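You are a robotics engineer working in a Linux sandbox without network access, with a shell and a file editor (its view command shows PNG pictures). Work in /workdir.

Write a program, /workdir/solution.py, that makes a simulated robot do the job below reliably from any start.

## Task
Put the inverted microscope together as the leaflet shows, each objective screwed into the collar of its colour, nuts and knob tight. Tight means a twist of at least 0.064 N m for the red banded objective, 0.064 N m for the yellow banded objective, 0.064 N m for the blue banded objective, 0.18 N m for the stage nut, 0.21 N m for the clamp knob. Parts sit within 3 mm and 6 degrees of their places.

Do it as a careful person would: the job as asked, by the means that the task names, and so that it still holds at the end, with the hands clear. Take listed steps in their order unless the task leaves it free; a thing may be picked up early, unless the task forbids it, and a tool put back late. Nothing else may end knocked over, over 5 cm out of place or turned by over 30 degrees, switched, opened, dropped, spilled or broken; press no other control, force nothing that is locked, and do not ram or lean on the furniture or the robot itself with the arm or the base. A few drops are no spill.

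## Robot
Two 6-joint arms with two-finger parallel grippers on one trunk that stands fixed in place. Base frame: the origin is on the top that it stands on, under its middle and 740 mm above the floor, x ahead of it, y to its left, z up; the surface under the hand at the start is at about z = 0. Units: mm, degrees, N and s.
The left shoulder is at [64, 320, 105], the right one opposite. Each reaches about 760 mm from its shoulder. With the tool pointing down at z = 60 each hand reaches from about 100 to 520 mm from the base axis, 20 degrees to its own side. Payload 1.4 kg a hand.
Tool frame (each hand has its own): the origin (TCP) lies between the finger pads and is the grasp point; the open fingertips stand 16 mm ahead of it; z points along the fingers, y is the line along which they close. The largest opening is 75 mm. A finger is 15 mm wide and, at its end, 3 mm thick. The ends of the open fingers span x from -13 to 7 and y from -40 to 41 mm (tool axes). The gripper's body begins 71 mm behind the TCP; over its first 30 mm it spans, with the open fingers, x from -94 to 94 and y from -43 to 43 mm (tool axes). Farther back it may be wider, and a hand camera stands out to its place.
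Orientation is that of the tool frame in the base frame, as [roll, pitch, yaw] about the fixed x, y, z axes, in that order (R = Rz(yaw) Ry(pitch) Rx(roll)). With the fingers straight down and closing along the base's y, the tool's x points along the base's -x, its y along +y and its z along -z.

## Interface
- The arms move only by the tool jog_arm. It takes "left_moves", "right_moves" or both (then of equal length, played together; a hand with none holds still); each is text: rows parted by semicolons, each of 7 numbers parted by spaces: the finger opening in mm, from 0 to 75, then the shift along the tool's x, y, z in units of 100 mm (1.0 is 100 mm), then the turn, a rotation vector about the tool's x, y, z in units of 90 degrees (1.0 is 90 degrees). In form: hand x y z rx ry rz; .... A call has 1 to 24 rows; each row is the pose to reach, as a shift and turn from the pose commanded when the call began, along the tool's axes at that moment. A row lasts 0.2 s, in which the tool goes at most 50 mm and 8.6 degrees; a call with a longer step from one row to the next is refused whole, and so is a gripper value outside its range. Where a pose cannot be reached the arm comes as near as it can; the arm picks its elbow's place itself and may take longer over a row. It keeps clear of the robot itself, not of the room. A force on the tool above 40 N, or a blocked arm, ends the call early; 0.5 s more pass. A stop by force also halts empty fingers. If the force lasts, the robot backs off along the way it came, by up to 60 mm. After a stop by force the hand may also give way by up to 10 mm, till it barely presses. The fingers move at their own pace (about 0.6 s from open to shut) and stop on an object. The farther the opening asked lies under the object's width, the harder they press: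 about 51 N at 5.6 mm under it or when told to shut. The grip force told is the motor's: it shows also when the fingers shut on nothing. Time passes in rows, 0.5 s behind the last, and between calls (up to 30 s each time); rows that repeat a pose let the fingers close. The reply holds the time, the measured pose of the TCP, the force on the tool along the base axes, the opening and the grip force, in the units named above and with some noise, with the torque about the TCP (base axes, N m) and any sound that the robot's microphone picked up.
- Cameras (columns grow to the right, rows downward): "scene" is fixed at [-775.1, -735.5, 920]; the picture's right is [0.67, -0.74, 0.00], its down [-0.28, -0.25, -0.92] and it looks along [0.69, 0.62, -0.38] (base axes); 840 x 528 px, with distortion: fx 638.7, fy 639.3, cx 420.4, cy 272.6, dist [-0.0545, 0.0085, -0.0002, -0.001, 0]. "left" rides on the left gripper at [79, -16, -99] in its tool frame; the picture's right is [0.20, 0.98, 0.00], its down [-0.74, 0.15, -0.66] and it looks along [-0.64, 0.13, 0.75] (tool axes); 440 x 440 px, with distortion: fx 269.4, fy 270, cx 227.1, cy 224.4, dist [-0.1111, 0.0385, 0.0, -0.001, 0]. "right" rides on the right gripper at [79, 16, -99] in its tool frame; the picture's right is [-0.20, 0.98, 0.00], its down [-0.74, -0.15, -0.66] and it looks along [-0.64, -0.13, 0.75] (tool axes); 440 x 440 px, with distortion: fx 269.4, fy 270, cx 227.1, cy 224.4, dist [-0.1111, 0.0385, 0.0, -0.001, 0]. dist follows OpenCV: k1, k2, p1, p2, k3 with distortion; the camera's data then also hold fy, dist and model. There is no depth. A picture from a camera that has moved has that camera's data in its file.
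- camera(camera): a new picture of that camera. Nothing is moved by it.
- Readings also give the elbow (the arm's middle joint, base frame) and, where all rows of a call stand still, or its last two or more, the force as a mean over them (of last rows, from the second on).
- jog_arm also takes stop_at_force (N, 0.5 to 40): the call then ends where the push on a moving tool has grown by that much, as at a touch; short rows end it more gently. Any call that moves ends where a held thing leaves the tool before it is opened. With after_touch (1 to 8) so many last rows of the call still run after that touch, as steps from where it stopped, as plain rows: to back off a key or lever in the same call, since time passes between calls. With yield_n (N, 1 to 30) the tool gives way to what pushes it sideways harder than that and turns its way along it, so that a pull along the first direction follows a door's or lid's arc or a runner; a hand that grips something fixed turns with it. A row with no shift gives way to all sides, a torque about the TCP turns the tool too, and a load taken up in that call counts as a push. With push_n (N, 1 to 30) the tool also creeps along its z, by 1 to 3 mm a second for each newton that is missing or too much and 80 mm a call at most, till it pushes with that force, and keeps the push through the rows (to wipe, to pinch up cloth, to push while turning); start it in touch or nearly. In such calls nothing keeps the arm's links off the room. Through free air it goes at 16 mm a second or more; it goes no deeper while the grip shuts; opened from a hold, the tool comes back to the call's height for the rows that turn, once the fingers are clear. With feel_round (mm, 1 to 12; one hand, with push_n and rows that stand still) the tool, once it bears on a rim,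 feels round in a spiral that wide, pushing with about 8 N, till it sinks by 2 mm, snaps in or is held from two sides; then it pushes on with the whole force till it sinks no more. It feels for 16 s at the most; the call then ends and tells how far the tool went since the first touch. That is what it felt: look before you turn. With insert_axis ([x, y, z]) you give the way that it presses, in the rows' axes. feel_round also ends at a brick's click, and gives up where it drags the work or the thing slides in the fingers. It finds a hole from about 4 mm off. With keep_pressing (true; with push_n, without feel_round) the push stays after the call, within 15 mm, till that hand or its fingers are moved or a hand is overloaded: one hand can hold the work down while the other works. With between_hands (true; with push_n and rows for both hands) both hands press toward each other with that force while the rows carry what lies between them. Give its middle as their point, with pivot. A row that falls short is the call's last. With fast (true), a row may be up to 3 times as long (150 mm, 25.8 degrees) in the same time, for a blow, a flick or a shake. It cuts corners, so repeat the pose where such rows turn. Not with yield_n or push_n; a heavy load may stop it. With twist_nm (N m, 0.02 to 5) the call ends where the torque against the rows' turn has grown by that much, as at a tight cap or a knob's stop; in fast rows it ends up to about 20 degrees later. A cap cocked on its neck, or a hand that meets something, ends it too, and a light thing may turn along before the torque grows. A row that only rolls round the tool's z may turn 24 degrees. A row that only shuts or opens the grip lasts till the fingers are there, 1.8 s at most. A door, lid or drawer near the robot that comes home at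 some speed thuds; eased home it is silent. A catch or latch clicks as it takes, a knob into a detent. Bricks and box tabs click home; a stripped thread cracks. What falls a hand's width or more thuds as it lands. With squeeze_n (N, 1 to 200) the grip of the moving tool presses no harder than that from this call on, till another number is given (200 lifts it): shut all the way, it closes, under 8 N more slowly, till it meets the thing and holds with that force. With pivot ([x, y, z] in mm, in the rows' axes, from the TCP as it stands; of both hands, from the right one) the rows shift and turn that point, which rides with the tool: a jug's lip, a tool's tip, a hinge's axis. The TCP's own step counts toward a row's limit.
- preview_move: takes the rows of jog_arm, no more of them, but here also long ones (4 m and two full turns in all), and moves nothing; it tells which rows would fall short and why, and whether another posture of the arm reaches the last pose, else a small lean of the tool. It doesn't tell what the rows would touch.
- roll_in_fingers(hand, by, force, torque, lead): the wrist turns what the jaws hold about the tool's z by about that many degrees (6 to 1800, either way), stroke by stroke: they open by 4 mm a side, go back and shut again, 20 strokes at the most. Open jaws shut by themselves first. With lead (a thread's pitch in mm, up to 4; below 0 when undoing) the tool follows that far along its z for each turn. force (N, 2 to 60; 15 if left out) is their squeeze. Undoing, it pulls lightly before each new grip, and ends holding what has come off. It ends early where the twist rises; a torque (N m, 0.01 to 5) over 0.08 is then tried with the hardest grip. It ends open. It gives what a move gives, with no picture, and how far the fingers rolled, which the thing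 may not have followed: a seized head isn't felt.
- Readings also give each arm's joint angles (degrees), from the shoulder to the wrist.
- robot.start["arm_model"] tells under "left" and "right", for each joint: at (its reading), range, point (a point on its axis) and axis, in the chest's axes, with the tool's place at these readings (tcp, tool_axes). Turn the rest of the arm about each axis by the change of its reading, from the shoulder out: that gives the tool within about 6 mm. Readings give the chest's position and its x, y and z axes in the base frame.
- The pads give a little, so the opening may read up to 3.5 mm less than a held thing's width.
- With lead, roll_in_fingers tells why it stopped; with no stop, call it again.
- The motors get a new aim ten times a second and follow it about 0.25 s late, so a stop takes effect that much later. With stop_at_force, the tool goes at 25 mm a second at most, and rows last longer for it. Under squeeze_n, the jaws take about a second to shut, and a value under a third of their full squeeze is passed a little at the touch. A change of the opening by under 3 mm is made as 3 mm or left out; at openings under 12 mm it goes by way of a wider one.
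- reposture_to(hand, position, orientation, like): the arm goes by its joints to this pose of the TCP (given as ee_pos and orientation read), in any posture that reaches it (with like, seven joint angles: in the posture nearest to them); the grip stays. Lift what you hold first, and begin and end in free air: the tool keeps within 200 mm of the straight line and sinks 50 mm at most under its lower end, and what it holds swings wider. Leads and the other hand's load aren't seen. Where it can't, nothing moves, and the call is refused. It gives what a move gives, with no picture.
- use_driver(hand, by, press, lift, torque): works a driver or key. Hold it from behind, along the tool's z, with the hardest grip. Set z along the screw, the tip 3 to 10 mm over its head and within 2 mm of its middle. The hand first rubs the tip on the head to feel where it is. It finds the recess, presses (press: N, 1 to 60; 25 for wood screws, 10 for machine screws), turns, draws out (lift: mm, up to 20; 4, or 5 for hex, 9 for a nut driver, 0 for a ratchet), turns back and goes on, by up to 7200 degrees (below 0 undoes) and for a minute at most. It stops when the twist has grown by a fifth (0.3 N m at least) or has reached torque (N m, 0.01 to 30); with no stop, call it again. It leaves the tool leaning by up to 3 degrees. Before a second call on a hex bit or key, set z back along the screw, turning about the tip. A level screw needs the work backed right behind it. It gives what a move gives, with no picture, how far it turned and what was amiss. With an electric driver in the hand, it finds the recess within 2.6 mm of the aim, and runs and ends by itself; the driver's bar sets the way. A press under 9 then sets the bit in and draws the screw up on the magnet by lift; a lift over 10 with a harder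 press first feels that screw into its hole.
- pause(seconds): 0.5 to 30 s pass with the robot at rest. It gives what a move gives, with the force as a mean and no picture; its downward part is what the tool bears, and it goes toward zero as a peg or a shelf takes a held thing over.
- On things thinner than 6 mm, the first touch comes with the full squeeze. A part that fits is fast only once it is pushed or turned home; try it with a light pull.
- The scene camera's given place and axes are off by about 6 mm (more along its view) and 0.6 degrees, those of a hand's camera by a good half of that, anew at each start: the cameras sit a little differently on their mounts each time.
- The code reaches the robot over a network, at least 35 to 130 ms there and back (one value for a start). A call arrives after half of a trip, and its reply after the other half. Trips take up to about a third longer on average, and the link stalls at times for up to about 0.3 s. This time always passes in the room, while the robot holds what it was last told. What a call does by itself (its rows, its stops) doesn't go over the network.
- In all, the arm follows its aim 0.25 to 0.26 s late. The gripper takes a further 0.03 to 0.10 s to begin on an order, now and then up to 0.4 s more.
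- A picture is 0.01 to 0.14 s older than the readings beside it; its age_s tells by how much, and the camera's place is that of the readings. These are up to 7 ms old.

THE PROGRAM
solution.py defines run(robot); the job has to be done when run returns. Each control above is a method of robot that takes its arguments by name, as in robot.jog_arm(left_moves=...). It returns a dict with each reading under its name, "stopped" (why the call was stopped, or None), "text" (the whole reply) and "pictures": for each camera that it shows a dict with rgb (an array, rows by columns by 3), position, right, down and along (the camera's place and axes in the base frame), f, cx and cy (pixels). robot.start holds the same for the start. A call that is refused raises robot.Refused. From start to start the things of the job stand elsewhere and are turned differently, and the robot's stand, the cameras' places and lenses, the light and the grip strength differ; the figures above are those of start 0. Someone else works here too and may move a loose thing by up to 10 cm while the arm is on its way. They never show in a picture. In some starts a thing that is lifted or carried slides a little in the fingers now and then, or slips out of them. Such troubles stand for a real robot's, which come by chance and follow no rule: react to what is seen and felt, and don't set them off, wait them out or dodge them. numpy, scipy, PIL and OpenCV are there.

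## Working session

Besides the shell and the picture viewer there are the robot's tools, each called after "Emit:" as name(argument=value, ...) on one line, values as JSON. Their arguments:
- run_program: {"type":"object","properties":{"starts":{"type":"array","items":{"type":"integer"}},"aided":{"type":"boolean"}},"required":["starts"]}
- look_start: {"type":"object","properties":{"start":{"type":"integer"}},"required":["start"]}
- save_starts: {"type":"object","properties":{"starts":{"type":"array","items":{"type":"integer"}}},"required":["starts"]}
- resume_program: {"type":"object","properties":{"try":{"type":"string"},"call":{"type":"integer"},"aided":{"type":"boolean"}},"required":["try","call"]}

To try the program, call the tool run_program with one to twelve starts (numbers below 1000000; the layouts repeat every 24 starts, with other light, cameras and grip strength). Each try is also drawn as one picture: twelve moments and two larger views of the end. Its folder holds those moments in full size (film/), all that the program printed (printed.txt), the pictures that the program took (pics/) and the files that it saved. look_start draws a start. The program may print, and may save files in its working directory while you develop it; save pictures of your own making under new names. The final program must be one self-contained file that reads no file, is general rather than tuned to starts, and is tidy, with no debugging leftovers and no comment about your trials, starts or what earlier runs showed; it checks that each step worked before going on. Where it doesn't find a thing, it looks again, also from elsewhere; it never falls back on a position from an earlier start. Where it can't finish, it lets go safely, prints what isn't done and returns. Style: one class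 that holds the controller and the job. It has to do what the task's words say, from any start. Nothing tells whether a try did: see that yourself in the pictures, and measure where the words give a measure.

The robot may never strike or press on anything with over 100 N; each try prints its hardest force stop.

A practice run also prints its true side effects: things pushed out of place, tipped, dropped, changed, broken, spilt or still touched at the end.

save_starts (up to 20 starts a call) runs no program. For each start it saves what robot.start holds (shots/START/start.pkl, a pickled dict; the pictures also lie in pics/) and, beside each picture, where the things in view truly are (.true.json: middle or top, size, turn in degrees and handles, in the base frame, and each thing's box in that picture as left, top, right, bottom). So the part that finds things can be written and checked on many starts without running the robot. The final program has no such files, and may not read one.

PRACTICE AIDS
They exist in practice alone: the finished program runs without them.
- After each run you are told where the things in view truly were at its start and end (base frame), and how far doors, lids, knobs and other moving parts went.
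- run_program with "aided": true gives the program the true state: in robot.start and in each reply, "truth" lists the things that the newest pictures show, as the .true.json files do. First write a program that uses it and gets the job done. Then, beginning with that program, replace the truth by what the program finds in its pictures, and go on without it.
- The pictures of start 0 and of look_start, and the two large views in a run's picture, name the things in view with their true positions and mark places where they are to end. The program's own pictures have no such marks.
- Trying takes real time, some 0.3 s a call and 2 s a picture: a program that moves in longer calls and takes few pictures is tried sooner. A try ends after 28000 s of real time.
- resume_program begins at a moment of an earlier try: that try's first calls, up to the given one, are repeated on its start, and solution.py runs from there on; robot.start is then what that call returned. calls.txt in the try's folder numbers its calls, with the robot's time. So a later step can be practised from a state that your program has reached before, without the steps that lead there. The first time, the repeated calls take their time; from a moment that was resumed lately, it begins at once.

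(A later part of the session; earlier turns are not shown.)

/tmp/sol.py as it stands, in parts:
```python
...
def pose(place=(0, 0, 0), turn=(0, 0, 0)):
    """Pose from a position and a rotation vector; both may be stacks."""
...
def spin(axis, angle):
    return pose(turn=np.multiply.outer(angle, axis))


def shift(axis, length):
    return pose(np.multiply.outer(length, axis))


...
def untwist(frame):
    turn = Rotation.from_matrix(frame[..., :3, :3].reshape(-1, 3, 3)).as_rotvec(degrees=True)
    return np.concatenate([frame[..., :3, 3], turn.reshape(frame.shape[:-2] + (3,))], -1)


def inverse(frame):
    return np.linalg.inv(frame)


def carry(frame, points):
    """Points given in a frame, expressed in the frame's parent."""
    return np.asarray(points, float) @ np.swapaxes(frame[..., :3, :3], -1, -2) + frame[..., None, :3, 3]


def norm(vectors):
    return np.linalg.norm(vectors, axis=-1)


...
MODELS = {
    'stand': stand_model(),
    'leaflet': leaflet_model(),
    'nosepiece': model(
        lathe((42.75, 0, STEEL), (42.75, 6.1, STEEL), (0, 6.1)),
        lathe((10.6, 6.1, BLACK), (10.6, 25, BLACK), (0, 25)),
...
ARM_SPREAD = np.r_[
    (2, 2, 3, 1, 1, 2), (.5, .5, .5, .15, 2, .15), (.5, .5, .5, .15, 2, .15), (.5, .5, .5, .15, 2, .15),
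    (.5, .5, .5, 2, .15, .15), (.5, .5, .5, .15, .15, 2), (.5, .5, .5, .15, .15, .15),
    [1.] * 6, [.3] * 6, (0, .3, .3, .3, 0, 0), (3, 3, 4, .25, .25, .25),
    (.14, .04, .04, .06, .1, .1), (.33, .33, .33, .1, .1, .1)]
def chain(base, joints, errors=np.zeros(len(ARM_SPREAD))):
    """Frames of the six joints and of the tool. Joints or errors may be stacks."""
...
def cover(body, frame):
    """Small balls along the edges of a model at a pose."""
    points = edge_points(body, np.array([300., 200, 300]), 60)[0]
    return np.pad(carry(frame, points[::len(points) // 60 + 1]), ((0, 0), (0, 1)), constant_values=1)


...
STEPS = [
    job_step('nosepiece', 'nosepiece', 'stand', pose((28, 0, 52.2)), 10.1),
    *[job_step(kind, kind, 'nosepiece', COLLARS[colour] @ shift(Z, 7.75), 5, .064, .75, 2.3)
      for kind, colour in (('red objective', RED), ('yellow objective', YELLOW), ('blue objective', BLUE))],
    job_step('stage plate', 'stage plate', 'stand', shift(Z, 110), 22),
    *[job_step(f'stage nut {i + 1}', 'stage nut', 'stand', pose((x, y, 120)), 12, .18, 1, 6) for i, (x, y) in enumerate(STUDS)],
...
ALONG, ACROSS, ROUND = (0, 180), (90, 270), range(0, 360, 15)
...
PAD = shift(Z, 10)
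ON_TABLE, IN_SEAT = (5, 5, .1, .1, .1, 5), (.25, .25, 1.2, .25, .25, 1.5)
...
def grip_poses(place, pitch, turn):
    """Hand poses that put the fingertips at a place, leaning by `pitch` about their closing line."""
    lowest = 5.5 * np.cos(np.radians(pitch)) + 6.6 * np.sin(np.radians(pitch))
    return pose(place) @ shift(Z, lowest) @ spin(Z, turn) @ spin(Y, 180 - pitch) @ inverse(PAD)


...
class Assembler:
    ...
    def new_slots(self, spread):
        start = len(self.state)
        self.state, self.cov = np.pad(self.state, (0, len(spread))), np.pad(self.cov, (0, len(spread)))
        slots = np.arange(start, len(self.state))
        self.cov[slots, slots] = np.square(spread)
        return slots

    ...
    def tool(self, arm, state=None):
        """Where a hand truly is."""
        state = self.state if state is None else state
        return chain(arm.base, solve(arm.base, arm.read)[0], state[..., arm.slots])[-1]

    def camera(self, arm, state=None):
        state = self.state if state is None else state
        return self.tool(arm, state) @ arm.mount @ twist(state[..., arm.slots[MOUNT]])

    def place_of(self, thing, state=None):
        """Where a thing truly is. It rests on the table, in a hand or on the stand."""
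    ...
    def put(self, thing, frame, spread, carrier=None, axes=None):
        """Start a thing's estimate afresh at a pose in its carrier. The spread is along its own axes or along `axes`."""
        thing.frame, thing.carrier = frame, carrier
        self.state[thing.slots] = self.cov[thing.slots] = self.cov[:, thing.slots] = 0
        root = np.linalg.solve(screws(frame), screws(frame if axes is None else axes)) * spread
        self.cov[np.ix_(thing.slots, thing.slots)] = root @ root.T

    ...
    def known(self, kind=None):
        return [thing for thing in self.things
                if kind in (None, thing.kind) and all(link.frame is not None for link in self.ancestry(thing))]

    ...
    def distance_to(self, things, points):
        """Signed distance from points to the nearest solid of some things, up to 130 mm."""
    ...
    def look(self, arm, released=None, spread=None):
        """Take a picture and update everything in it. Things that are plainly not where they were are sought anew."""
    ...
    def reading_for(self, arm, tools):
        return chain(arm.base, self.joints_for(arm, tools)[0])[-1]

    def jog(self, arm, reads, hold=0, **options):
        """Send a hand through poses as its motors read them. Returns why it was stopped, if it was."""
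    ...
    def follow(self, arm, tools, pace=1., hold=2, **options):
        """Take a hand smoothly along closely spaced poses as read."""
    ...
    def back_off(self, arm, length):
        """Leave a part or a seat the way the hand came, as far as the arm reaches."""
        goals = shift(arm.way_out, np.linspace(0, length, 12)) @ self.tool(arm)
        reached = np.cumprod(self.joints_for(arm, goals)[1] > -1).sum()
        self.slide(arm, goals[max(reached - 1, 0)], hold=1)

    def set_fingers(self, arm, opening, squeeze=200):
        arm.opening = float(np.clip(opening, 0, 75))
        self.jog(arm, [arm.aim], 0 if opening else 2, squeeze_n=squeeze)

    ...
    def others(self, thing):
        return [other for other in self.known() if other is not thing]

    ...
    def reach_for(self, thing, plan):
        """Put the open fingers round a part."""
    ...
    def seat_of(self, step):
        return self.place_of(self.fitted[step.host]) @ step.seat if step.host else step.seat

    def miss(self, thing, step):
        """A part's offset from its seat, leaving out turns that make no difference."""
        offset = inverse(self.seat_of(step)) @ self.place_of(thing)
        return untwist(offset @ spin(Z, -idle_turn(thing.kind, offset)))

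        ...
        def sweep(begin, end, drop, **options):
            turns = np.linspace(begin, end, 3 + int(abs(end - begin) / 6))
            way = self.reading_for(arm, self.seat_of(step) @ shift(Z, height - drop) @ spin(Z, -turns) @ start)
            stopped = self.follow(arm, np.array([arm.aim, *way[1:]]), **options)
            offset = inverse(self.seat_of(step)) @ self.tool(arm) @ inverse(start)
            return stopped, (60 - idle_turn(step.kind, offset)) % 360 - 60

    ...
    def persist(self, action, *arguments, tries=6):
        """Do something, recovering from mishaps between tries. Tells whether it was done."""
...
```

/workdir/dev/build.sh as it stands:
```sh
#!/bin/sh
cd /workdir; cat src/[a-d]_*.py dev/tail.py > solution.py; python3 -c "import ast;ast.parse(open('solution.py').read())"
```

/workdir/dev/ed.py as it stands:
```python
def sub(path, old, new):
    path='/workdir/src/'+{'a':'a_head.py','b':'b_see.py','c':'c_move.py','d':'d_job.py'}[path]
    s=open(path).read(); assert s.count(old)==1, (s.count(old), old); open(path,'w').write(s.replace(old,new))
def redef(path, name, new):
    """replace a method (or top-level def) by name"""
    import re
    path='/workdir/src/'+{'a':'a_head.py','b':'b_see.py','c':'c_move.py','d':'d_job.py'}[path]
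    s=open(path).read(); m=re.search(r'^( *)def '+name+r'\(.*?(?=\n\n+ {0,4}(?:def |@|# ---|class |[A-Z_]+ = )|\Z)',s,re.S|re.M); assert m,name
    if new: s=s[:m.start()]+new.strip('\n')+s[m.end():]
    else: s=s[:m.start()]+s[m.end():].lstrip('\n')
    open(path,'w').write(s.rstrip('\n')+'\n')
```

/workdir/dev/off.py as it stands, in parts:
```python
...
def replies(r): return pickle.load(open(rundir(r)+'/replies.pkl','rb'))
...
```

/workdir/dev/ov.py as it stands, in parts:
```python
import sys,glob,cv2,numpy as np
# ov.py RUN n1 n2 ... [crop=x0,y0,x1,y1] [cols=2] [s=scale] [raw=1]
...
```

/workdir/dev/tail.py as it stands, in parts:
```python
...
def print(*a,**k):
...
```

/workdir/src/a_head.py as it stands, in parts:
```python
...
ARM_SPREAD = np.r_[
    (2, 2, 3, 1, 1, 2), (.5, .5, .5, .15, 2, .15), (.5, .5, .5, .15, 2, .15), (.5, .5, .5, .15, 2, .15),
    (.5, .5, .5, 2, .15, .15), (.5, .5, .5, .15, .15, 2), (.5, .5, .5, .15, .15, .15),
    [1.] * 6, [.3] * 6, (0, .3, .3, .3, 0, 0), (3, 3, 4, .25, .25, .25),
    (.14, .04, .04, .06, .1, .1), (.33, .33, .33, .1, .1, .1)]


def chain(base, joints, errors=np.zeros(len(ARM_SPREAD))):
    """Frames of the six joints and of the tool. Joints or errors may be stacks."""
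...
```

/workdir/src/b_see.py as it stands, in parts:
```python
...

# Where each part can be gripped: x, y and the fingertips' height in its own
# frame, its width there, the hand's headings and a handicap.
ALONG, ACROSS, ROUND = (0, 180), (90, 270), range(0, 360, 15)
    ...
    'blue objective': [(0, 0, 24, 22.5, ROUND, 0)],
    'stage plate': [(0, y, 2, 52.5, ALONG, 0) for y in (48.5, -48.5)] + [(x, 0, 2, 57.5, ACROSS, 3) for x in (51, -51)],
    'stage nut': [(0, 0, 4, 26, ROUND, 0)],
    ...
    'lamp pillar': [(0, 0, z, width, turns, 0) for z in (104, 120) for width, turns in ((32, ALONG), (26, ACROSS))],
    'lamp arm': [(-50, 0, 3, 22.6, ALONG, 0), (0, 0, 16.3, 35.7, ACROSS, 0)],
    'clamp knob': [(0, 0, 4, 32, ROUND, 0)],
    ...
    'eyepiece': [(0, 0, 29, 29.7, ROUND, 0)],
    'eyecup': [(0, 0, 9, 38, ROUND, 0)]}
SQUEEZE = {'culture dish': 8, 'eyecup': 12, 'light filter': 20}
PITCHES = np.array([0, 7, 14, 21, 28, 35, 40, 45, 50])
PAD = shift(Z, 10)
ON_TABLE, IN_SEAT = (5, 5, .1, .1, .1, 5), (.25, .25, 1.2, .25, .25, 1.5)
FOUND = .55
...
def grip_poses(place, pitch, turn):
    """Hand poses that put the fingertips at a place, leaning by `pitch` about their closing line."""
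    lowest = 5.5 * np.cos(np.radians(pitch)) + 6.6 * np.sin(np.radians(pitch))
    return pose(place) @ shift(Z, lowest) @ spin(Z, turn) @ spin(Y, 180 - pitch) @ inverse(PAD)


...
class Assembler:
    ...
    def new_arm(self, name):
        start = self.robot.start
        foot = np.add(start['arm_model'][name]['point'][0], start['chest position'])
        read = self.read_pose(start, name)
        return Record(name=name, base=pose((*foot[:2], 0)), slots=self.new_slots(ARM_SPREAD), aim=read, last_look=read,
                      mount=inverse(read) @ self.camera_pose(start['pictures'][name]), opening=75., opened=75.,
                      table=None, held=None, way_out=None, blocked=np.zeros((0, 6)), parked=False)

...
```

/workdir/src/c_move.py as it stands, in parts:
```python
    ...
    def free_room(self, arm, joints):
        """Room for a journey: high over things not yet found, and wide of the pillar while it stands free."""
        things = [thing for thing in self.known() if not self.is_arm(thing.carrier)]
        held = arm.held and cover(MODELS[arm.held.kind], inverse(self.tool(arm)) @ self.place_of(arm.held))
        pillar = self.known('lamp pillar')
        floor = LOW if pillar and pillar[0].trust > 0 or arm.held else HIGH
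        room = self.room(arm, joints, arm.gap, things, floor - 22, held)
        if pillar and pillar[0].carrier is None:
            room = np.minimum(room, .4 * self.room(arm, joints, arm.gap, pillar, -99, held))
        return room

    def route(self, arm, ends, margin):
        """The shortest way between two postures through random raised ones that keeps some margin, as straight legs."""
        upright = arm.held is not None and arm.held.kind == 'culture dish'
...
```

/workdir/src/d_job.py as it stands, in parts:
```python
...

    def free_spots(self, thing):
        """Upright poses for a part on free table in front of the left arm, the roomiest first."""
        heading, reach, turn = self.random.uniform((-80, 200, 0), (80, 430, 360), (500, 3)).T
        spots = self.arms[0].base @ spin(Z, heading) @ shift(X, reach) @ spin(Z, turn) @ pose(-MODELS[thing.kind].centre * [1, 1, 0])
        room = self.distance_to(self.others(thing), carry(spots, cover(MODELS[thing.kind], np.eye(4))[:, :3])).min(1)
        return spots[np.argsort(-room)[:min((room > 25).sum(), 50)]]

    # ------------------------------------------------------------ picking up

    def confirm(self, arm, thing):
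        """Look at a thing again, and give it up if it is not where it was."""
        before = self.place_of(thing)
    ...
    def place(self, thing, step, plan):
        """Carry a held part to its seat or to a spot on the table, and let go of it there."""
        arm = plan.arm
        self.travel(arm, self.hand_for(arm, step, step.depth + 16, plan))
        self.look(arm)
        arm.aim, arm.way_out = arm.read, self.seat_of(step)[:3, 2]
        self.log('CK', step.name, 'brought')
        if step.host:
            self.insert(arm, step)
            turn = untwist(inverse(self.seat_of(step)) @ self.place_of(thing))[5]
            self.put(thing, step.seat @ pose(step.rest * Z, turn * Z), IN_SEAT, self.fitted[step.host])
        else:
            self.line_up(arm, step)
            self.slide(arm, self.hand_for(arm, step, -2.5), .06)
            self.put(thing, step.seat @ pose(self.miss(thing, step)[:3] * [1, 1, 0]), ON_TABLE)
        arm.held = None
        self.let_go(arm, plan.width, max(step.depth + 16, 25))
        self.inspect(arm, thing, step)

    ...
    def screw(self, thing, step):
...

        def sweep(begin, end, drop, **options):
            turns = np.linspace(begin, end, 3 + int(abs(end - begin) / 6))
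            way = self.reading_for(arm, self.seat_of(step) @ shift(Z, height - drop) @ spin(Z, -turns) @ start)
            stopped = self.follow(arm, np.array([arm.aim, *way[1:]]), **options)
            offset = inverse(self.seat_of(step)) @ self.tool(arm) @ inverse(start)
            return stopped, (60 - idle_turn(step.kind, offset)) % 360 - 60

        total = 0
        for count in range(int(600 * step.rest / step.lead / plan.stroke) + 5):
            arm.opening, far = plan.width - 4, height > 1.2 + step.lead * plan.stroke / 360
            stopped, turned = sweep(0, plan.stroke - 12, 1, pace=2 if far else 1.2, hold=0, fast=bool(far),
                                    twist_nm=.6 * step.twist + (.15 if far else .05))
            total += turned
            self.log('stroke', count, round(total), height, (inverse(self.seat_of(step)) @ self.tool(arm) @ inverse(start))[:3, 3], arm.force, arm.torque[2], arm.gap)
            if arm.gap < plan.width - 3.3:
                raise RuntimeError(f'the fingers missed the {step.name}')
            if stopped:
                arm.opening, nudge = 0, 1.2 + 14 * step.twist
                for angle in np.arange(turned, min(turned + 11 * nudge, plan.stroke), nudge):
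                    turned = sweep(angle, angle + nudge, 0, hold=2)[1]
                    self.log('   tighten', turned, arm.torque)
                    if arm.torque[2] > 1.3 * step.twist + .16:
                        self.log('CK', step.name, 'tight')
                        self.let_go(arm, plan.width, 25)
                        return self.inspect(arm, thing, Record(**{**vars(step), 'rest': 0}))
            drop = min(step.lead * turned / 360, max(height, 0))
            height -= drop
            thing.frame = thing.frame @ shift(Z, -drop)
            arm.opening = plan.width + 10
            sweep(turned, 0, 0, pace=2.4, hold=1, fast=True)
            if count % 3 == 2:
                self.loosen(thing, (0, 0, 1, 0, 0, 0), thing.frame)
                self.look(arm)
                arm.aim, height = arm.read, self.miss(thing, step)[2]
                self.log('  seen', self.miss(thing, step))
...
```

View /workdir/v/a.png

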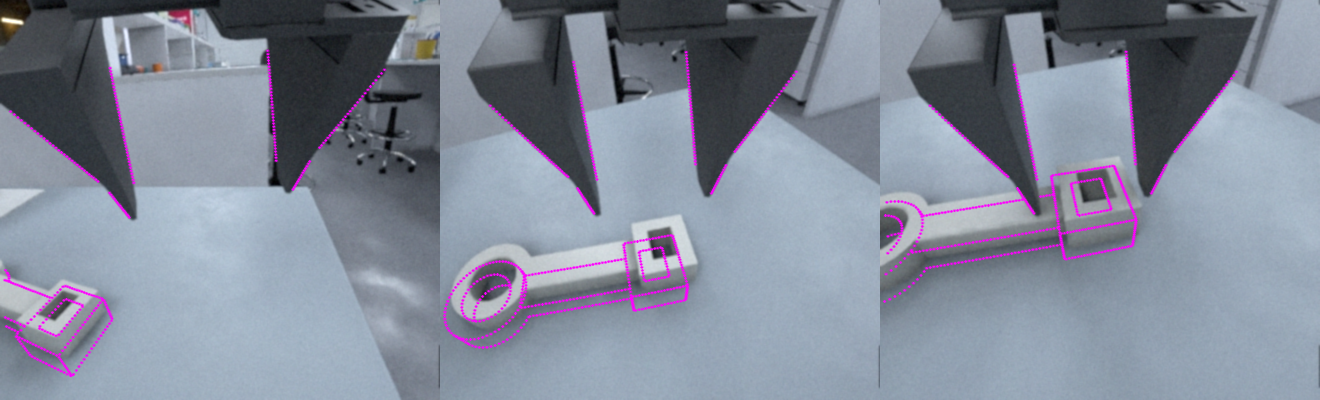

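```bash
cd /workdir/dev && python3 - <<'EOF'
from ed import *
sub('a',"""    (2, 2, 3, 1, 1, 2), (.5""","""    [0] * 6, (.5""")
sub('a',"""(.33, .33, .33, .1, .1, .1)]
""","""(.33, .33, .33, .1, .1, .1)]
# All places are reckoned from the left arm's foot, so the right one's takes up the errors of both.
FOOT_SPREAD = {'left': (0, 0, 3, 1, 1, 0), 'right': (22, 4, 3, 1, 1, 3)}
""")
sub('b',"""        return Record(name=name, base=pose((*foot[:2], 0)), slots=self.new_slots(ARM_SPREAD), aim=read, last_look=read,
""","""        slots = self.new_slots(np.r_[FOOT_SPREAD[name], ARM_SPREAD[6:]])
        return Record(name=name, base=pose((*foot[:2], 0)), slots=slots, aim=read, last_look=read,
""")
sub('b',"(5, 5, .1, .1, .1, 5), (.25","(30, 30, .1, .1, .1, 15), (.25")
redef('d','free_spots','''
    def free_spots(self, thing):
        """Upright poses for a part on free table in front of the left arm, the roomiest first."""
        body, foot = MODELS[thing.kind], self.arms[0].base
        heading, reach, turn = self.random.uniform((-80, 200, 0), (80, 430, 360), (500, 3)).T
        spots = foot @ spin(Z, heading) @ shift(X, reach) @ spin(Z, turn) @ pose(-body.centre * [1, 1, 0])
        points = carry(spots, cover(body, np.eye(4))[:, :3])
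        room = np.minimum.reduce([self.distance_to(self.others(thing), points), norm(points[..., :2]) - 110,
                                  norm((points - foot[:3, 3])[..., :2]) - 130]).min(1)
        return spots[np.argsort(-room)[:min((room > 25).sum(), 50)]]
''')
EOF
cat > fix1.py <<'EOF'
s=A.arms[1].slots[:6]; A.cov[s,s]=np.square((25,6,3,1,1,3.5))
for st in STEPS:
    if st.name not in A.fitted and not A.persist(A.fit,st,tries=2): break
EOF
echo "/workdir/runs/021_start0/ck/481.pkl /workdir/dev/fix1.py" > resume.txt; ./build.sh
```

```text
(no output)
```

Emit:
resume_program(try="021_start0", call=481)

```text
start 0: the program ran to its end; ended at 1636 s after 305 calls; force stops 0; side effects: im eyecup0 is still touched; picture: runs/022_start0/film.png
truly, at the start (base frame, mm): microscope stand middle [330.0, 290.0, 66.0], turned -82.0 degrees; nosepiece middle [195.0, 531.0, 13.0], turned -90.0 degrees; stage plate middle [195.0, 22.0, 5.0], turned -100.0 degrees; dish ring middle [379.0, 525.0, 9.0], turned -89.0 degrees; culture dish middle [370.0, -114.0, 7.0], turned -116.0 degrees; lamp pillar middle [320.0, -25.0, 91.0], turned -54.0 degrees; lamp arm middle [468.0, -80.0, 11.0], turned -101.0 degrees; condenser middle [492.0, 531.0, 24.0], turned -72.0 degrees; light filter middle [197.0, -142.0, 7.0], turned -65.0 degrees; lamp housing middle [477.0, 617.0, 25.0], turned -86.0 degrees; eyepiece middle [267.0, 634.0, 27.0], turned -112.0 degrees; eyecup middle [380.0, 619.0, 10.0], turned -108.0 degrees; eyepiece middle [536.0, 681.0, 27.0], turned -124.0 degrees; eyecup middle [424.0, 692.0, 10.0], turned -65.0 degrees; red banded objective middle [107.0, 511.0, 17.0], turned -103.0 degrees; yellow banded objective middle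 [216.0, 670.0, 20.0], turned -78.0 degrees
truly, at the end (base frame, mm): microscope stand middle [330.0, 290.0, 66.0], turned -82.0 degrees; nosepiece middle [335.0, 253.0, 65.0], turned -85.0 degrees; stage plate middle [331.0, 281.0, 115.0], turned -82.0 degrees; dish ring middle [331.0, 281.0, 122.0], turned -113.0 degrees; culture dish middle [331.0, 280.0, 132.0], turned -111.0 degrees; lamp pillar middle [346.0, 169.0, 141.0], turned -82.0 degrees; lamp arm middle [354.0, 109.0, 206.0], turned 97.0 degrees; condenser middle [361.0, 57.0, 198.0], turned -130.0 degrees; lamp housing middle [362.0, 57.0, 235.0], turned -157.0 degrees; eyepiece middle [344.0, 426.0, 126.0], turned -121.0 degrees; eyecup middle [380.0, 620.0, 10.0], turned -109.0 degrees; eyecup middle [424.0, 692.0, 10.0], turned -65.0 degrees; yellow banded objective middle [361.0, 242.0, 80.0], turned -153.0 degrees; stage nut middle [384.0, 356.0, 127.0], turned -65.0 degrees; stage nut middle [279.0, 206.0, 127.0], turned -87.0 degrees; clamp knob middle [347.0, 169.0, 225.0], turned 161.0 degrees
real time 958 cpu 65
```

```bash
cd /workdir; DROP='stand|plate|nosepiece|yellow|blue|red|nut|ring|dish' W=150 dev/S | grep -vE 'look' | cut -c1-140 | head -150
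```

```text
[481 1040s] relay [290.67 28.98 0. 0. 0. 36.2] 23.69
[481 1040s] plan lamp arm right cost 42.72 pitch 7 width 35.7 [20. 34. 80. 59. -4. 33.]
[486 1055s] CK TROUBLE a pose is out of reach
Trouble: a pose is out of reach.
[488 1059s] relay [269.96 42.2 0. 0. 0. 56.46] 24.82
[488 1059s] plan lamp arm right cost 47.87 pitch 14 width 35.7 [21. 38. 75. 60. -7. 33.]
[494 1072s] gripped 35.2 35.7 [1.04 -0.57 -0.26 -0.1 0.08 -0.18] 50.9
[496 1074s] in hand [1.05 -0.03 -0.49 -0.23 0.19 -0.23] 35.2 [-0.3 0.2 -1.8]
[499 1086s] CK lamp arm brought
[501 1090s] lined [-1.03 1.16 1.57 -0.17 0.53 0.09]
[506 1096s] slip lamp arm [-0.86 2.28 0 0 0 0.03] 0.79 0.52
[506 1096s] inspected [-1.15 1.33 0.14 0.13 0.05 0.32] 0.83
[506 1096s] CK lamp arm relayed
[506 1096s] plan lamp arm left cost 24.85 pitch 45 width 35.7 [-54. -8. 142. 4. 15. -16.]
[514 1123s] gripped 34.9 35.7 [0.16 0.42 0.31 -0.24 0.13 -0.2] 50.4
[516 1125s] in hand [0.25 0.03 0.1 -0.31 0.29 -0.12] 34.9 [0.2 -0.6 -3.3]
[519 1133s] CK lamp arm brought
[521 1135s] lined [0.33 0.53 35.92 0.58 -0.29 -0.12]
[523 1139s] pecked [0 0. 0.] [1.11 0.45 31.2 -0.02 -0.29 0.19] [1.9 -2.1 0.3]
 [524] TEXT ['stopped in row 3 (left hand): the force on the tool changed by as much as was asked; the commanded pose now li']
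[524 1140s] pressed [0.71 -0.72 13.24 -0.39 0.09 0.35] [-0.2 1.1 -7.3]
[526 1143s] pressed [-0.69 -1.52 2.76 -0.96 0.44 0.4] [-3.7 -1.3 7.5]
[528 1146s] pressed [-0.89 -1.58 -0.69 -1.02 0.28 0.33] [-6.8 1.3 6.6]
[533 1150s] inspected [-0.35 -0.16 -0.63 -0.26 0.14 -0.21] 0.5
[533 1150s] CK lamp arm done
[533 1150s] plan clamp knob left cost 23.44 pitch 35 width 32 [56. 26. 100. 20. 4. -5.]
[540 1165s] gripped 29.8 32 [1.73 0.47 -0.34 -0.03 0.3 -0.34] 50.6
[542 1167s] in hand [3.4 -0.18 -2.28 -0.14 -0.56 0.] 29.8 [-0.2 0.4 -1.2]
[546 1178s] CK clamp knob brought
[548 1180s] lined [-0.58 1.81 17.61 0.35 -0.01 0.]
[550 1184s] pecked [0 0. 0.] [-1.15 -0.94 12.91 -1.14 0.63 0.] [-3. 1.7 10.2]
[553 1187s] lined [-2.61 -1.2 16.55 -0.43 0.32 0]
[555 1190s] pecked [0 0 0] [-1.06 -2.54 13.85 -1.37 0.72 0] [-2.2 0.4 9.9]
[558 1193s] lined [0.38 -0.15 15.87 -0.04 -0.04 0.]
[560 1197s] pecked [0.79 0.14 0.] [0.56 -0.82 12.32 -0.64 0.22 0] [-3.1 1.2 10.4]
[563 1199s] lined [0.38 -0.7 15.35 -0.25 0.13 0.]
[565 1203s] pecked [-0.96 0.6 0] [1.26 1.98 8.93 0.74 -0.35 0.] [3.1 -0.9 3.3]
[566 1204s] pressed [1.46 1.23 6.43 0.41 0.07 0.] [-0.2 -0.1 7.2]
[571 1209s] inspected [0.23 -0.05 6.65 -0.06 0.06 0.] 0.8
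[571 1209s] CK clamp knob on thread
 [643] TEXT ['stopped in row 5 (left hand): the torque grew by the amount asked; the commanded pose is now the measured one']
[644 1394s] tighten 17.2 [-0.02 -0.04 0.12]
[645 1395s] tighten 21.1 [0.08 0.03 0.22]
[646 1397s] tighten 25.65 [0.17 -0.02 0.29]
[647 1398s] tighten 29.25 [0.06 -0.07 0.28]
[648 1400s] tighten 33.22 [0.05 0.02 0.31]
[649 1401s] tighten 37.31 [0.02 0.07 0.25]
[650 1403s] tighten 41.61 [0.05 0.06 0.2]
[651 1404s] tighten 45.52 [0.13 0.02 0.37]
[652 1406s] tighten 49.83 [0.2 -0.04 0.4]
[653 1407s] tighten 53.7 [0.62 0.11 0.72]
[653 1407s] CK clamp knob tight
[658 1411s] slip clamp knob [-0.06 -0.95 0.91 -0.11 1.25 -0.07] 0.59 0.51
[658 1411s] inspected [-0.52 0.05 0.22 -0.76 0.11 0.] 0.46
[658 1411s] CK clamp knob done
[658 1411s] plan condenser left cost 33.9 pitch 35 width 39.7 [30. 28. 90. 28. -6. 9.]
[665 1426s] gripped 39.0 39.7 [0.14 -0.42 -1.54 0.12 0.07 -0.41] 51.2
[667 1428s] in hand [-0.44 0.15 -1.47 1.17 -0.13 -0.81] 39.0 [-0.7 0.5 -2.4]
[670 1438s] CK condenser brought
[672 1440s] lined [0.87 1.92 36.44 0.47 -0.75 0]
[674 1444s] pecked [0 0. 0.] [-0.07 -0.45 31.37 0.14 0.11 0] [1.4 -2. 2.2]
[675 1446s] pressed [-1.11 -0.32 0.05 -0.12 0.54 0.] [0.6 -1.2 4.]
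[680 1451s] inspected [-0.06 0.31 0.39 -0.21 0.1 0] 0.84
[680 1451s] CK condenser done
[680 1451s] plan light filter left cost 27.67 pitch 35 width 31.6 [-72. 24. 103. 19. -2. 1.]
[686 1464s] gripped 30.7 31.6 [0.61 -0.51 -1.23 -0.05 -0.08 -0.2] 19.6
[688 1466s] in hand [-0.17 0.22 -0.58 0.1 -0.15 -0.06] 30.7 [-0.8 -1.1 -2.2]
[691 1474s] CK light filter brought
[693 1476s] lined [-3.02 -0.99 6.54 -0.57 1.25 0.]
[695 1480s] pecked [0. 0 0] [0.54 0.22 3.18 0.33 -0.41 0] [2.3 -0.9 4.2]
[696 1482s] pressed [1.41 0.92 0.72 0.43 -0.8 0.] [0.6 0.2 4.9]
[698 1484s] pressed [1.06 0.88 -0.56 0.63 -1.04 0] [-0.2 0.5 9.]
[703 1489s] slip light filter [0 0. 1.52 0 0. 0.14] 0.64 0.56
[703 1489s] inspected [-0.14 -0.05 0.72 0.02 0.04 0] 0.57
[703 1489s] CK light filter done
[703 1489s] plan lamp housing left cost 18.03 pitch 40 width 49.5 [38. 32. 89. 19. -2. 2.]
[710 1505s] gripped 49.0 49.5 [0.09 0.54 -0.07 -0.13 0.09 -0.04] 51.2
[712 1507s] in hand [0.99 0.15 -1.06 -0.18 0.3 0.18] 49.0 [0.7 -0.3 -3.]
[716 1519s] CK lamp housing brought
[718 1522s] lined [1.86 2. 12.99 0.57 -0.59 0.]
[720 1525s] pecked [0 0. 0.] [-1.11 0.07 6.65 0.1 -0.31 0] [2.2 -2.3 1.7]
[721 1527s] pressed [-1.5 0.35 -0.2 -0.3 0.14 0.] [0.6 -0.3 5.4]
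[726 1532s] inspected [-0.17 0.14 0.4 0.27 0.27 0] 0.56
[726 1532s] CK lamp housing done
[726 1532s] plan eyepiece left cost 19.07 pitch 35 width 29.7 [58. 8. 119. 19. 0. 0.]
[733 1548s] gripped 28.5 29.7 [-0.6 0.17 -0.12 -0.24 0 -0.01] 51.8
[735 1550s] in hand [-0.54 0.27 -0.35 -0.18 0.07 0.13] 28.5 [0.9 0.4 -2.6]
[738 1555s] CK eyepiece 1 brought
[740 1558s] lined [2.94 -1. 24.67 -0.38 -0.34 0]
[742 1562s] pecked [0. 0 0.] [-0.07 0.17 17.11 0.25 0.02 0.] [1.2 2.1 1.1]
[743 1564s] pressed [-0.76 0.75 -0.83 0.66 0.41 0.] [-0.7 2.9 7.9]
[744 1564s] slip eyepiece [-0.62 -0.03 -0.22 -0.09 0.94 0.02] 0.72 0.6
[748 1569s] inspected [-0.34 0.06 0.2 -0.1 -0.26 0.] 0.7
[748 1569s] CK eyepiece 1 done
[748 1569s] plan eyepiece left cost 20.91 pitch 45 width 29.7 [40. 49. 62. 25. -4. 5.]
[755 1582s] gripped 28.8 29.7 [1.74 -0.36 0.43 0.06 0.23 -0.14] 50.7
[757 1584s] slip eyepiece [-0.31 0.04 -1.83 0.04 0.8 0.02] 0.73 0.58
[757 1584s] in hand [1.01 0.29 -0.36 0.67 2.19 -0.65] 28.8 [-4.1 -3.5 -1.7]
[760 1592s] CK eyepiece 2 brought
[762 1594s] lined [0.32 -1.88 24.12 -0.62 -0.32 0.]
[764 1598s] pecked [0. 0 0.] [1.05 -0.17 17.96 0.17 0.21 0] [-0.1 0.5 1.3]
[765 1600s] pressed [-0.22 1.12 -0.4 0.61 0.76 0.] [-2.4 0.7 8.4]
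[770 1605s] slip eyepiece [0 0. 1.07 0 0 -0.07] 0.76 0.67
[770 1605s] inspected [-0.44 0.09 0.35 -0.22 -0.19 0.] 0.66
[770 1605s] CK eyepiece 2 done
[770 1605s] plan eyecup left cost 19.87 pitch 35 width 38 [46. 22. 106. 18. -3. 4.]
[777 1620s] gripped 20.8 38 [-0.45 -0.47 -1.02 0.43 0.02 -0.24] 7.8
[777 1620s] CK TROUBLE the fingers missed the eyecup
Trouble: the fingers missed the eyecup.
[780 1624s] plan eyecup left cost 19.84 pitch 35 width 38 [45. 22. 105. 18. -2. 4.]
[786 1636s] gripped 19.8 38 [-0.82 0.25 -0.58 -0.04 0.11 0.09] 10.5
[786 1636s] CK TROUBLE the fingers missed the eyecup
Trouble: the fingers missed the eyecup.
```

```bash
cd /workdir/dev && cat > e4.py <<'EOF'
step=STEPS[6]; arm=A.arms[0]; seat=A.seat_of(step); T0=inverse(seat)@A.tool(arm); arm.opening=arm.opened=0
def yaw():
    r=A.robot.camera(camera='left'); c=[t for t in r['truth'] if t['name']=='stage nut' and t['centre'][0]<320]
    return c[0] if c else None
print(yaw())
prev=0
for a in [0,-4,-8,-12,-16,-20,-26,-32,-40,-32,-26,-20,-16,-12,-8,-4,0,4,8,12,16,20,24,28,32,36,40,46,52,60]:
    way=A.reading_for(arm,seat@spin(Z,-np.linspace(prev,a,3))@T0); prev=a
    A.follow(arm,np.array([arm.aim,*way[1:]]),hold=2); tq=arm.torque.copy(); off=inverse(seat)@A.tool(arm)@inverse(T0)
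    y=yaw(); print(a,round(-untwist(off)[5],1),'yaw',y and y['yaw'],tq,arm.force,arm.gap,A.robot.replies[-2][3]['left_gripper_force'])
EOF
echo "/workdir/runs/020_start0/ck/413.pkl /workdir/dev/e4.py" > resume.txt; ./build.sh
```

```text
(no output)
```

Emit:
resume_program(try="020_start0", call=413, aided=true)

```text
start 0: the program ran to its end; ended at 965 s after 61 calls; force stops 0; side effects: im nut1 is still touched; picture: runs/023_start0/film.png
truly, at the start (base frame, mm): microscope stand middle [330.0, 290.0, 66.0], turned -82.0 degrees; nosepiece middle [195.0, 531.0, 13.0], turned -90.0 degrees; stage plate middle [195.0, 22.0, 5.0], turned -100.0 degrees; dish ring middle [379.0, 525.0, 9.0], turned -89.0 degrees; culture dish middle [370.0, -114.0, 7.0], turned -116.0 degrees; lamp pillar middle [320.0, -25.0, 91.0], turned -54.0 degrees; lamp arm middle [468.0, -80.0, 11.0], turned -101.0 degrees; condenser middle [492.0, 531.0, 24.0], turned -72.0 degrees; light filter middle [197.0, -142.0, 7.0], turned -65.0 degrees; lamp housing middle [477.0, 617.0, 25.0], turned -86.0 degrees; eyepiece middle [267.0, 634.0, 27.0], turned -112.0 degrees; eyecup middle [380.0, 619.0, 10.0], turned -108.0 degrees; eyepiece middle [536.0, 681.0, 27.0], turned -124.0 degrees; eyecup middle [424.0, 692.0, 10.0], turned -65.0 degrees; red banded objective middle [107.0, 511.0, 17.0], turned -103.0 degrees; yellow banded objective middle [216.0, 670.0, 20.0], turned -78.0 degrees
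truly, at the end (base frame, mm): microscope stand middle [330.0, 290.0, 66.0], turned -82.0 degrees; nosepiece middle [335.0, 253.0, 65.0], turned -85.0 degrees; stage plate middle [331.0, 281.0, 115.0], turned -82.0 degrees; lamp pillar middle [320.0, -25.0, 91.0], turned -54.0 degrees; lamp arm middle [468.0, -80.0, 11.0], turned -101.0 degrees; condenser middle [492.0, 531.0, 24.0], turned -72.0 degrees; light filter middle [197.0, -142.0, 7.0], turned -65.0 degrees; lamp housing middle [477.0, 617.0, 25.0], turned -86.0 degrees; eyepiece middle [267.0, 634.0, 27.0], turned -112.0 degrees; eyecup middle [380.0, 619.0, 10.0], turned -108.0 degrees; eyepiece middle [536.0, 681.0, 27.0], turned -124.0 degrees; eyecup middle [424.0, 692.0, 10.0], turned -65.0 degrees; red banded objective middle [333.0, 281.0, 77.0], turned 133.0 degrees; yellow banded objective middle [361.0, 242.0, 80.0], turned -153.0 degrees; stage nut middle [384.0, 356.0, 127.0], turned -65.0 degrees; stage nut middle [279.0, 206.0, 127.0], turned -95.0 degrees
real time 137 cpu 1
```

```bash
cd /workdir && W=400 dev/L | head -34
```

```text
{'name': 'stage nut', 'centre': [279.0, 206.0, 127.0], 'size': [26.0, 26.0, 14.0], 'yaw': -87.0, 'tilt': 0, 'foot_top_z': [120.0, 134.0]}
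0 -0.1 yaw -87.0 [0.17 -0.04 0.02] [0.2 -1.1 0.8] 24.3 47.7
-4 -2.3 yaw -87.0 [0.17 -0.05 -0.28] [-0.9 0.8 -0.1] 24.3 47.1
-8 -6.0 yaw -85.0 [0.05 -0.06 -0.41] [-0.9 2.4 0.1] 24.3 46.5
-12 -9.9 yaw -81.0 [-0.02 -0.01 -0.37] [-2. 2.1 0.4] 24.3 47.7
-16 -14.5 yaw -77.0 [0. -0.07 -0.27] [0.1 1.2 -0.3] 24.3 46.9
-20 -18.6 yaw -73.0 [0.05 -0.03 -0.26] [-0.5 1.5 0.7] 24.3 47.5
-26 -25.3 yaw -66.0 [0. -0.06 -0.12] [-1.9 0.8 0.5] 24.3 47.3
-32 -31.5 yaw -60.0 [0.16 0.2 -0.08] [1.6 -2. 2.3] 24.3 47.0
-40 -39.7 yaw -51.0 [-0.17 -0.13 -0.06] [-1.6 1.9 -0.4] 24.3 47.2
-32 -33.2 yaw -58.0 [0.11 0. 0.1] [0. -1.8 1.3] 24.3 47.2
-26 -27.3 yaw -63.0 [0.07 0.05 0.16] [0.8 -2.2 1.5] 24.3 46.8
-20 -21.9 yaw -68.0 [0.05 0.03 0.15] [1. -2.7 2.7] 24.3 47.0
-16 -18.0 yaw -72.0 [-0.15 -0.07 0.22] [-2.1 -0.7 0.4] 24.3 46.7
-12 -14.4 yaw -75.0 [0.02 0. 0.24] [1.2 -2. 2.2] 24.3 47.0
-8 -10.4 yaw -79.0 [0.23 0.08 0.34] [0. -1.6 -0.5] 24.3 46.5
-4 -6.7 yaw -82.0 [0.03 0.09 0.41] [-0.7 -1.2 -0.2] 24.3 47.0
0 -3.1 yaw -85.0 [0.03 0.03 0.42] [1. -2. 1.5] 24.3 47.3
4 0.6 yaw -88.0 [0.01 0.13 0.49] [-0.3 -0.7 0.6] 24.3 47.3
8 4.3 yaw -91.0 [0. 0.09 0.51] [-0.9 -0.8 0.4] 24.3 47.3
12 7.8 yaw -93.0 [-0.03 0.15 0.52] [0.7 -0.7 0.2] 24.3 48.7
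16 12.4 yaw -93.0 [-0.06 0.02 0.44] [-2.7 -0.5 -0.9] 24.6 48.9
20 16.6 yaw -93.0 [-0.06 0.03 0.41] [-1.5 -1.3 -0.1] 25.0 50.1
24 21.3 yaw -94.0 [-0.01 -0.01 0.35] [-1.5 -0.5 -0.8] 25.0 50.2
28 26.2 yaw -94.0 [0.16 -0.09 0.25] [-1.9 -1.9 -0.6] 24.6 49.2
32 30.5 yaw -94.0 [-0.09 0.03 0.12] [-1.8 0.3 -0.3] 24.3 47.6
36 33.9 yaw -94.0 [0.14 -0.14 0.27] [-2. -1.7 0.] 24.3 46.5
40 36.6 yaw -94.0 [-0.01 0.14 0.45] [2.2 -0.7 2.] 24.3 47.4
46 42.5 yaw -95.0 [0.06 0.05 0.49] [-1.6 -1.7 -0.3] 24.6 48.9
52 48.6 yaw None [0.01 0.1 0.39] [-1.5 -0.8 -0.4] 25.0 50.4
60 57.5 yaw -95.0 [0.09 -0.15 0.27] [-3.3 0.2 -0.2] 24.6 49.1
```

```bash
cd /workdir/dev && W=80 ./L . 019 | grep tighten | head -24 | awk '{printf "%s/%s ", $4,$7}'; python3 - <<'EOF'
from ed import *
sub('b',"return pose(place) @ shift(Z, lowest) @ spin(Z, turn) @ spin(Y, 180 - pitch) @ inverse(PAD)","return spin(Z, turn) @ pose(place) @ shift(Z, lowest) @ spin(Y, 180 - pitch) @ inverse(PAD)")
sub('b',"[(x, 0, 2, 57.5, ACROSS, 3) for x in (51, -51)]","[(0, y, 2, 57.5, ACROSS, 3) for y in (51, -51)]")
sub('b',"[(-50, 0, 3, 22.6, ALONG, 0), ","[(-50, 0, 3, 22.6, [0], 0), (50, 0, 3, 22.6, [180], 0), ")
sub('b',"""# Where each part can be gripped: x, y and the fingertips' height in its own
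# frame, its width there, the hand's headings and a handicap.""","""# Where each part can be gripped: ahead of its axis, beside it and the fingertips' height,
# then its width there, the hand's headings in the part's frame, and a handicap.""")
sub('d',"""            turn = untwist(inverse(self.seat_of(step)) @ self.place_of(thing))[5]
            self.put(thing, step.seat @ pose(step.rest * Z, turn * Z), IN_SEAT, self.fitted[step.host])
""","""            self.put(thing, step.seat @ pose(step.rest * Z, self.miss(thing, step)[5] * Z), IN_SEAT, self.fitted[step.host])
""")
EOF
cat > e4.py <<'EOF'
step=STEPS[-2]; th=[t for t in A.known('eyecup')][0]; arm=A.arms[0]
g=grip_poses((0,0,9),21,40); plan=Record(arm=arm,grip=inverse(A.place_of(th))@pose(A.place_of(th)[:3,3])@g,gap=54,rise=50,width=38,pitch=21)
A.reach_for(th,plan)
for o in (37,34,30,24,54):
    arm.opening=o; A.jog(arm,[arm.aim],2,squeeze_n=200); print(o,arm.gap,A.robot.last['left_gripper_force']); A.robot.camera(camera='left'); print(A.robot.n)
A.back_off(arm,40); A.look(arm,th,(3,3,0,0,0,0))
g=grip_poses((0,16.7,12.5),21,40); plan=Record(arm=arm,grip=inverse(A.place_of(th))@pose(A.place_of(th)[:3,3])@g,gap=20,rise=40,width=4.7,pitch=21)
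A.reach_for(th,plan)
A.set_fingers(arm,0,30); print('pinch',arm.gap,A.robot.last['left_gripper_force']); A.robot.camera(camera='left'); print(A.robot.n)
A.back_off(arm,40); print(arm.gap); A.robot.camera(camera='left'); print(A.robot.n)
EOF
echo "/workdir/runs/022_start0/ck/770.pkl /workdir/dev/e4.py" > resume.txt; ./build.sh
```

```text
94.55/0.05] 96.05/0.13] 98.25/0.16] 100.15/0.14] 101.25/0.34] 94.07/0.03] 95.68/0.12] 97.59/0.18] 99.7/0.19] 101.58/0.23] 103.21/0.29] 10.58/0.1] 12.49/0.12] 14.28/0.14] 16.48/0.17] 17.28/0.45] 19.59/0.18] 23.0/0.19] 26.07/0.33] 29.3/0.41] 
```

Emit:
resume_program(try="022_start0", call=770)

```text
start 0: the program ran to its end; ended at 1639 s after 27 calls; force stops 0; side effects: im eyecup0 is still touched; picture: runs/024_start0/film.png
truly, at the start (base frame, mm): microscope stand middle [330.0, 290.0, 66.0], turned -82.0 degrees; nosepiece middle [195.0, 531.0, 13.0], turned -90.0 degrees; stage plate middle [195.0, 22.0, 5.0], turned -100.0 degrees; dish ring middle [379.0, 525.0, 9.0], turned -89.0 degrees; culture dish middle [370.0, -114.0, 7.0], turned -116.0 degrees; lamp pillar middle [320.0, -25.0, 91.0], turned -54.0 degrees; lamp arm middle [468.0, -80.0, 11.0], turned -101.0 degrees; condenser middle [492.0, 531.0, 24.0], turned -72.0 degrees; light filter middle [197.0, -142.0, 7.0], turned -65.0 degrees; lamp housing middle [477.0, 617.0, 25.0], turned -86.0 degrees; eyepiece middle [267.0, 634.0, 27.0], turned -112.0 degrees; eyecup middle [380.0, 619.0, 10.0], turned -108.0 degrees; eyepiece middle [536.0, 681.0, 27.0], turned -124.0 degrees; eyecup middle [424.0, 692.0, 10.0], turned -65.0 degrees; red banded objective middle [107.0, 511.0, 17.0], turned -103.0 degrees; yellow banded objective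 middle [216.0, 670.0, 20.0], turned -78.0 degrees
truly, at the end (base frame, mm): microscope stand middle [330.0, 290.0, 66.0], turned -82.0 degrees; nosepiece middle [335.0, 253.0, 65.0], turned -85.0 degrees; stage plate middle [331.0, 281.0, 115.0], turned -82.0 degrees; dish ring middle [331.0, 281.0, 122.0], turned -113.0 degrees; culture dish middle [331.0, 280.0, 132.0], turned -111.0 degrees; lamp pillar middle [346.0, 169.0, 141.0], turned -82.0 degrees; lamp arm middle [354.0, 109.0, 206.0], turned 97.0 degrees; condenser middle [361.0, 57.0, 198.0], turned -130.0 degrees; lamp housing middle [362.0, 57.0, 235.0], turned -157.0 degrees; eyepiece middle [344.0, 426.0, 126.0], turned -121.0 degrees; eyecup middle [377.0, 622.0, 46.0], turned -109.0 degrees; eyecup middle [424.0, 692.0, 10.0], turned -65.0 degrees; yellow banded objective middle [361.0, 242.0, 80.0], turned -153.0 degrees; stage nut middle [384.0, 356.0, 127.0], turned -65.0 degrees; stage nut middle [279.0, 206.0, 127.0], turned -87.0 degrees; clamp knob middle [347.0, 169.0, 225.0], turned 161.0 degrees
real time 42 cpu 3
```

```bash
cd /workdir && W=120 dev/S | grep -v look; python3 dev/ov.py L 777r 779r 781r 783r 795r 797r crop=300,280,620,560 s=1 cols=3
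```

```text
37 36.8 1.7
778
34 32.3 1.2
780
30 30.1 1.6
782
24 22.7 5.5
784
54 53.8 0.1
786
[788 1626s] slip eyecup [-1.24 1.86 0 0 0. 0.] 0.77 0.56
pinch 5.8 30.8
795
5.8
797Traceback (most recent call last):
  File "/workdir/dev/ov.py", line 8, in <module>
    from off import picfile; f=picfile(d.split('/')[-1],int(n[:-1])); im=cv2.imread(f).astype('float32')
                               ~~~~~~~^^^^^^^^^^^^^^^^^^^^^^^^^^^^^^
  File "/workdir/dev/off.py", line 30, in picfile
    return fs[len(fs)-len(cams)+cams.index(n)]
                                ~~~~~~~~~~^^^
ValueError: 777 is not in list
```

```bash
cd /workdir && python3 dev/ov.py L 778r 780r 782r 784r 795r 797r crop=300,280,620,560 s=1 cols=3
```

```text
(no output)
```

View /workdir/v/a.png

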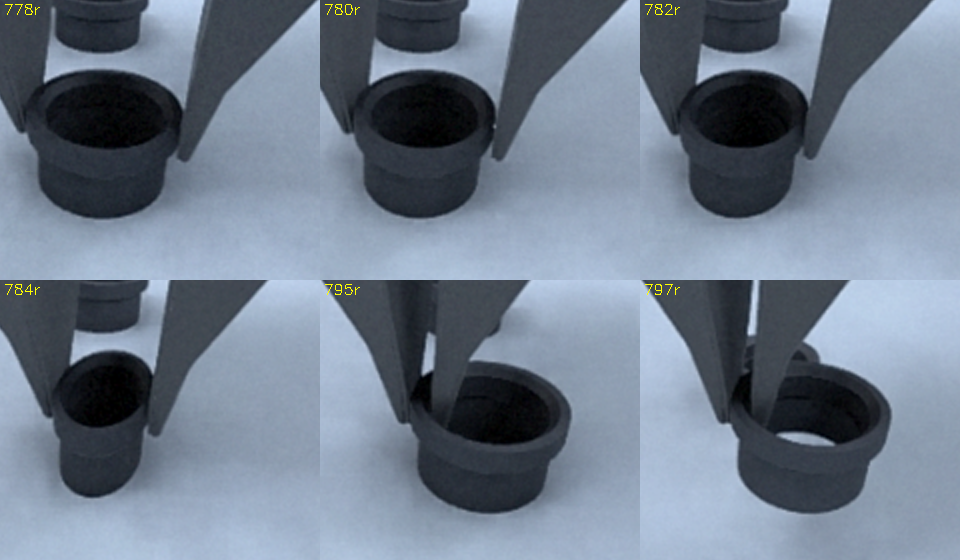

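```bash
cd /workdir/dev && python3 - <<'EOF'
from ed import *
sub('b',"'eyecup': [(0, 0, 9, 38, ROUND, 0)]}","'eyecup': [(0, y, 13, 8, ROUND, 0) for y in (16.2, -16.2)]}")
sub('b',"'eyecup': 12,","'eyecup': 30,")
sub('d',"""        total = 0
""","""        total, enough = 0, step.twist + .15
""")
sub('d',"""                    turned = sweep(angle, angle + nudge, 0, hold=2)[1]
                    self.log('   tighten', turned, arm.torque)
                    if arm.torque[2] > 1.3 * step.twist + .16:
""","""                    turned = sweep(angle, angle + nudge, 0, hold=2)[1]
                    torques = [torques[-1], arm.torque[2]]
                    self.log('   tighten', turned, arm.torque)
                    if (sum(torques) + min(torques)) / 3 > enough:
""")
sub('d',"arm.opening, nudge = 0, 1.2 + 14 * step.twist","arm.opening, nudge, torques = 0, 1.2 + 14 * step.twist, [0]")
sub('d',"""'rest': 0}))
""","""'rest': 0}))
                enough = max(enough - .02 * (not far), step.twist + .08)
""")
sub('c',"""        held = arm.held and cover(MODELS[arm.held.kind], inverse(self.tool(arm)) @ self.place_of(arm.held))
""","""        in_hand = arm.held and inverse(self.tool(arm)) @ self.place_of(arm.held)
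        held = arm.held and cover(MODELS[arm.held.kind], in_hand)
""")
sub('c',"""            room = np.minimum(room, .4 * self.room(arm, joints, arm.gap, pillar, -99, held))
""","""            room = np.minimum(room, .4 * self.room(arm, joints, arm.gap, pillar, -99, held))
        if arm.held and arm.held.kind == 'culture dish':
            lean = norm((chain(arm.base, joints, self.state[arm.slots])[-1] @ in_hand)[..., :2, 2])
            room = np.minimum(room, 4 * (13 - np.degrees(lean)))
""")
sub('c','''"""Room for a journey: high over things not yet found, and wide of the pillar while it stands free."""''','''"""Room for a journey: high over things not yet found, wide of the free pillar, and with the dish level."""''')
EOF
./build.sh; python3 t6.py 1 2
```

```text
1 <l14,210> <l7,210> <l7,180> <l28,135> <l14,150> arm:l0/inf relay l35/27 [193. 681.  -2.] l45/25 3s <l50,90>
2 <l14,210> <l7,210> <l14,210> <l14,150> <l14,135> pill:l50/45 <l45,90>
```

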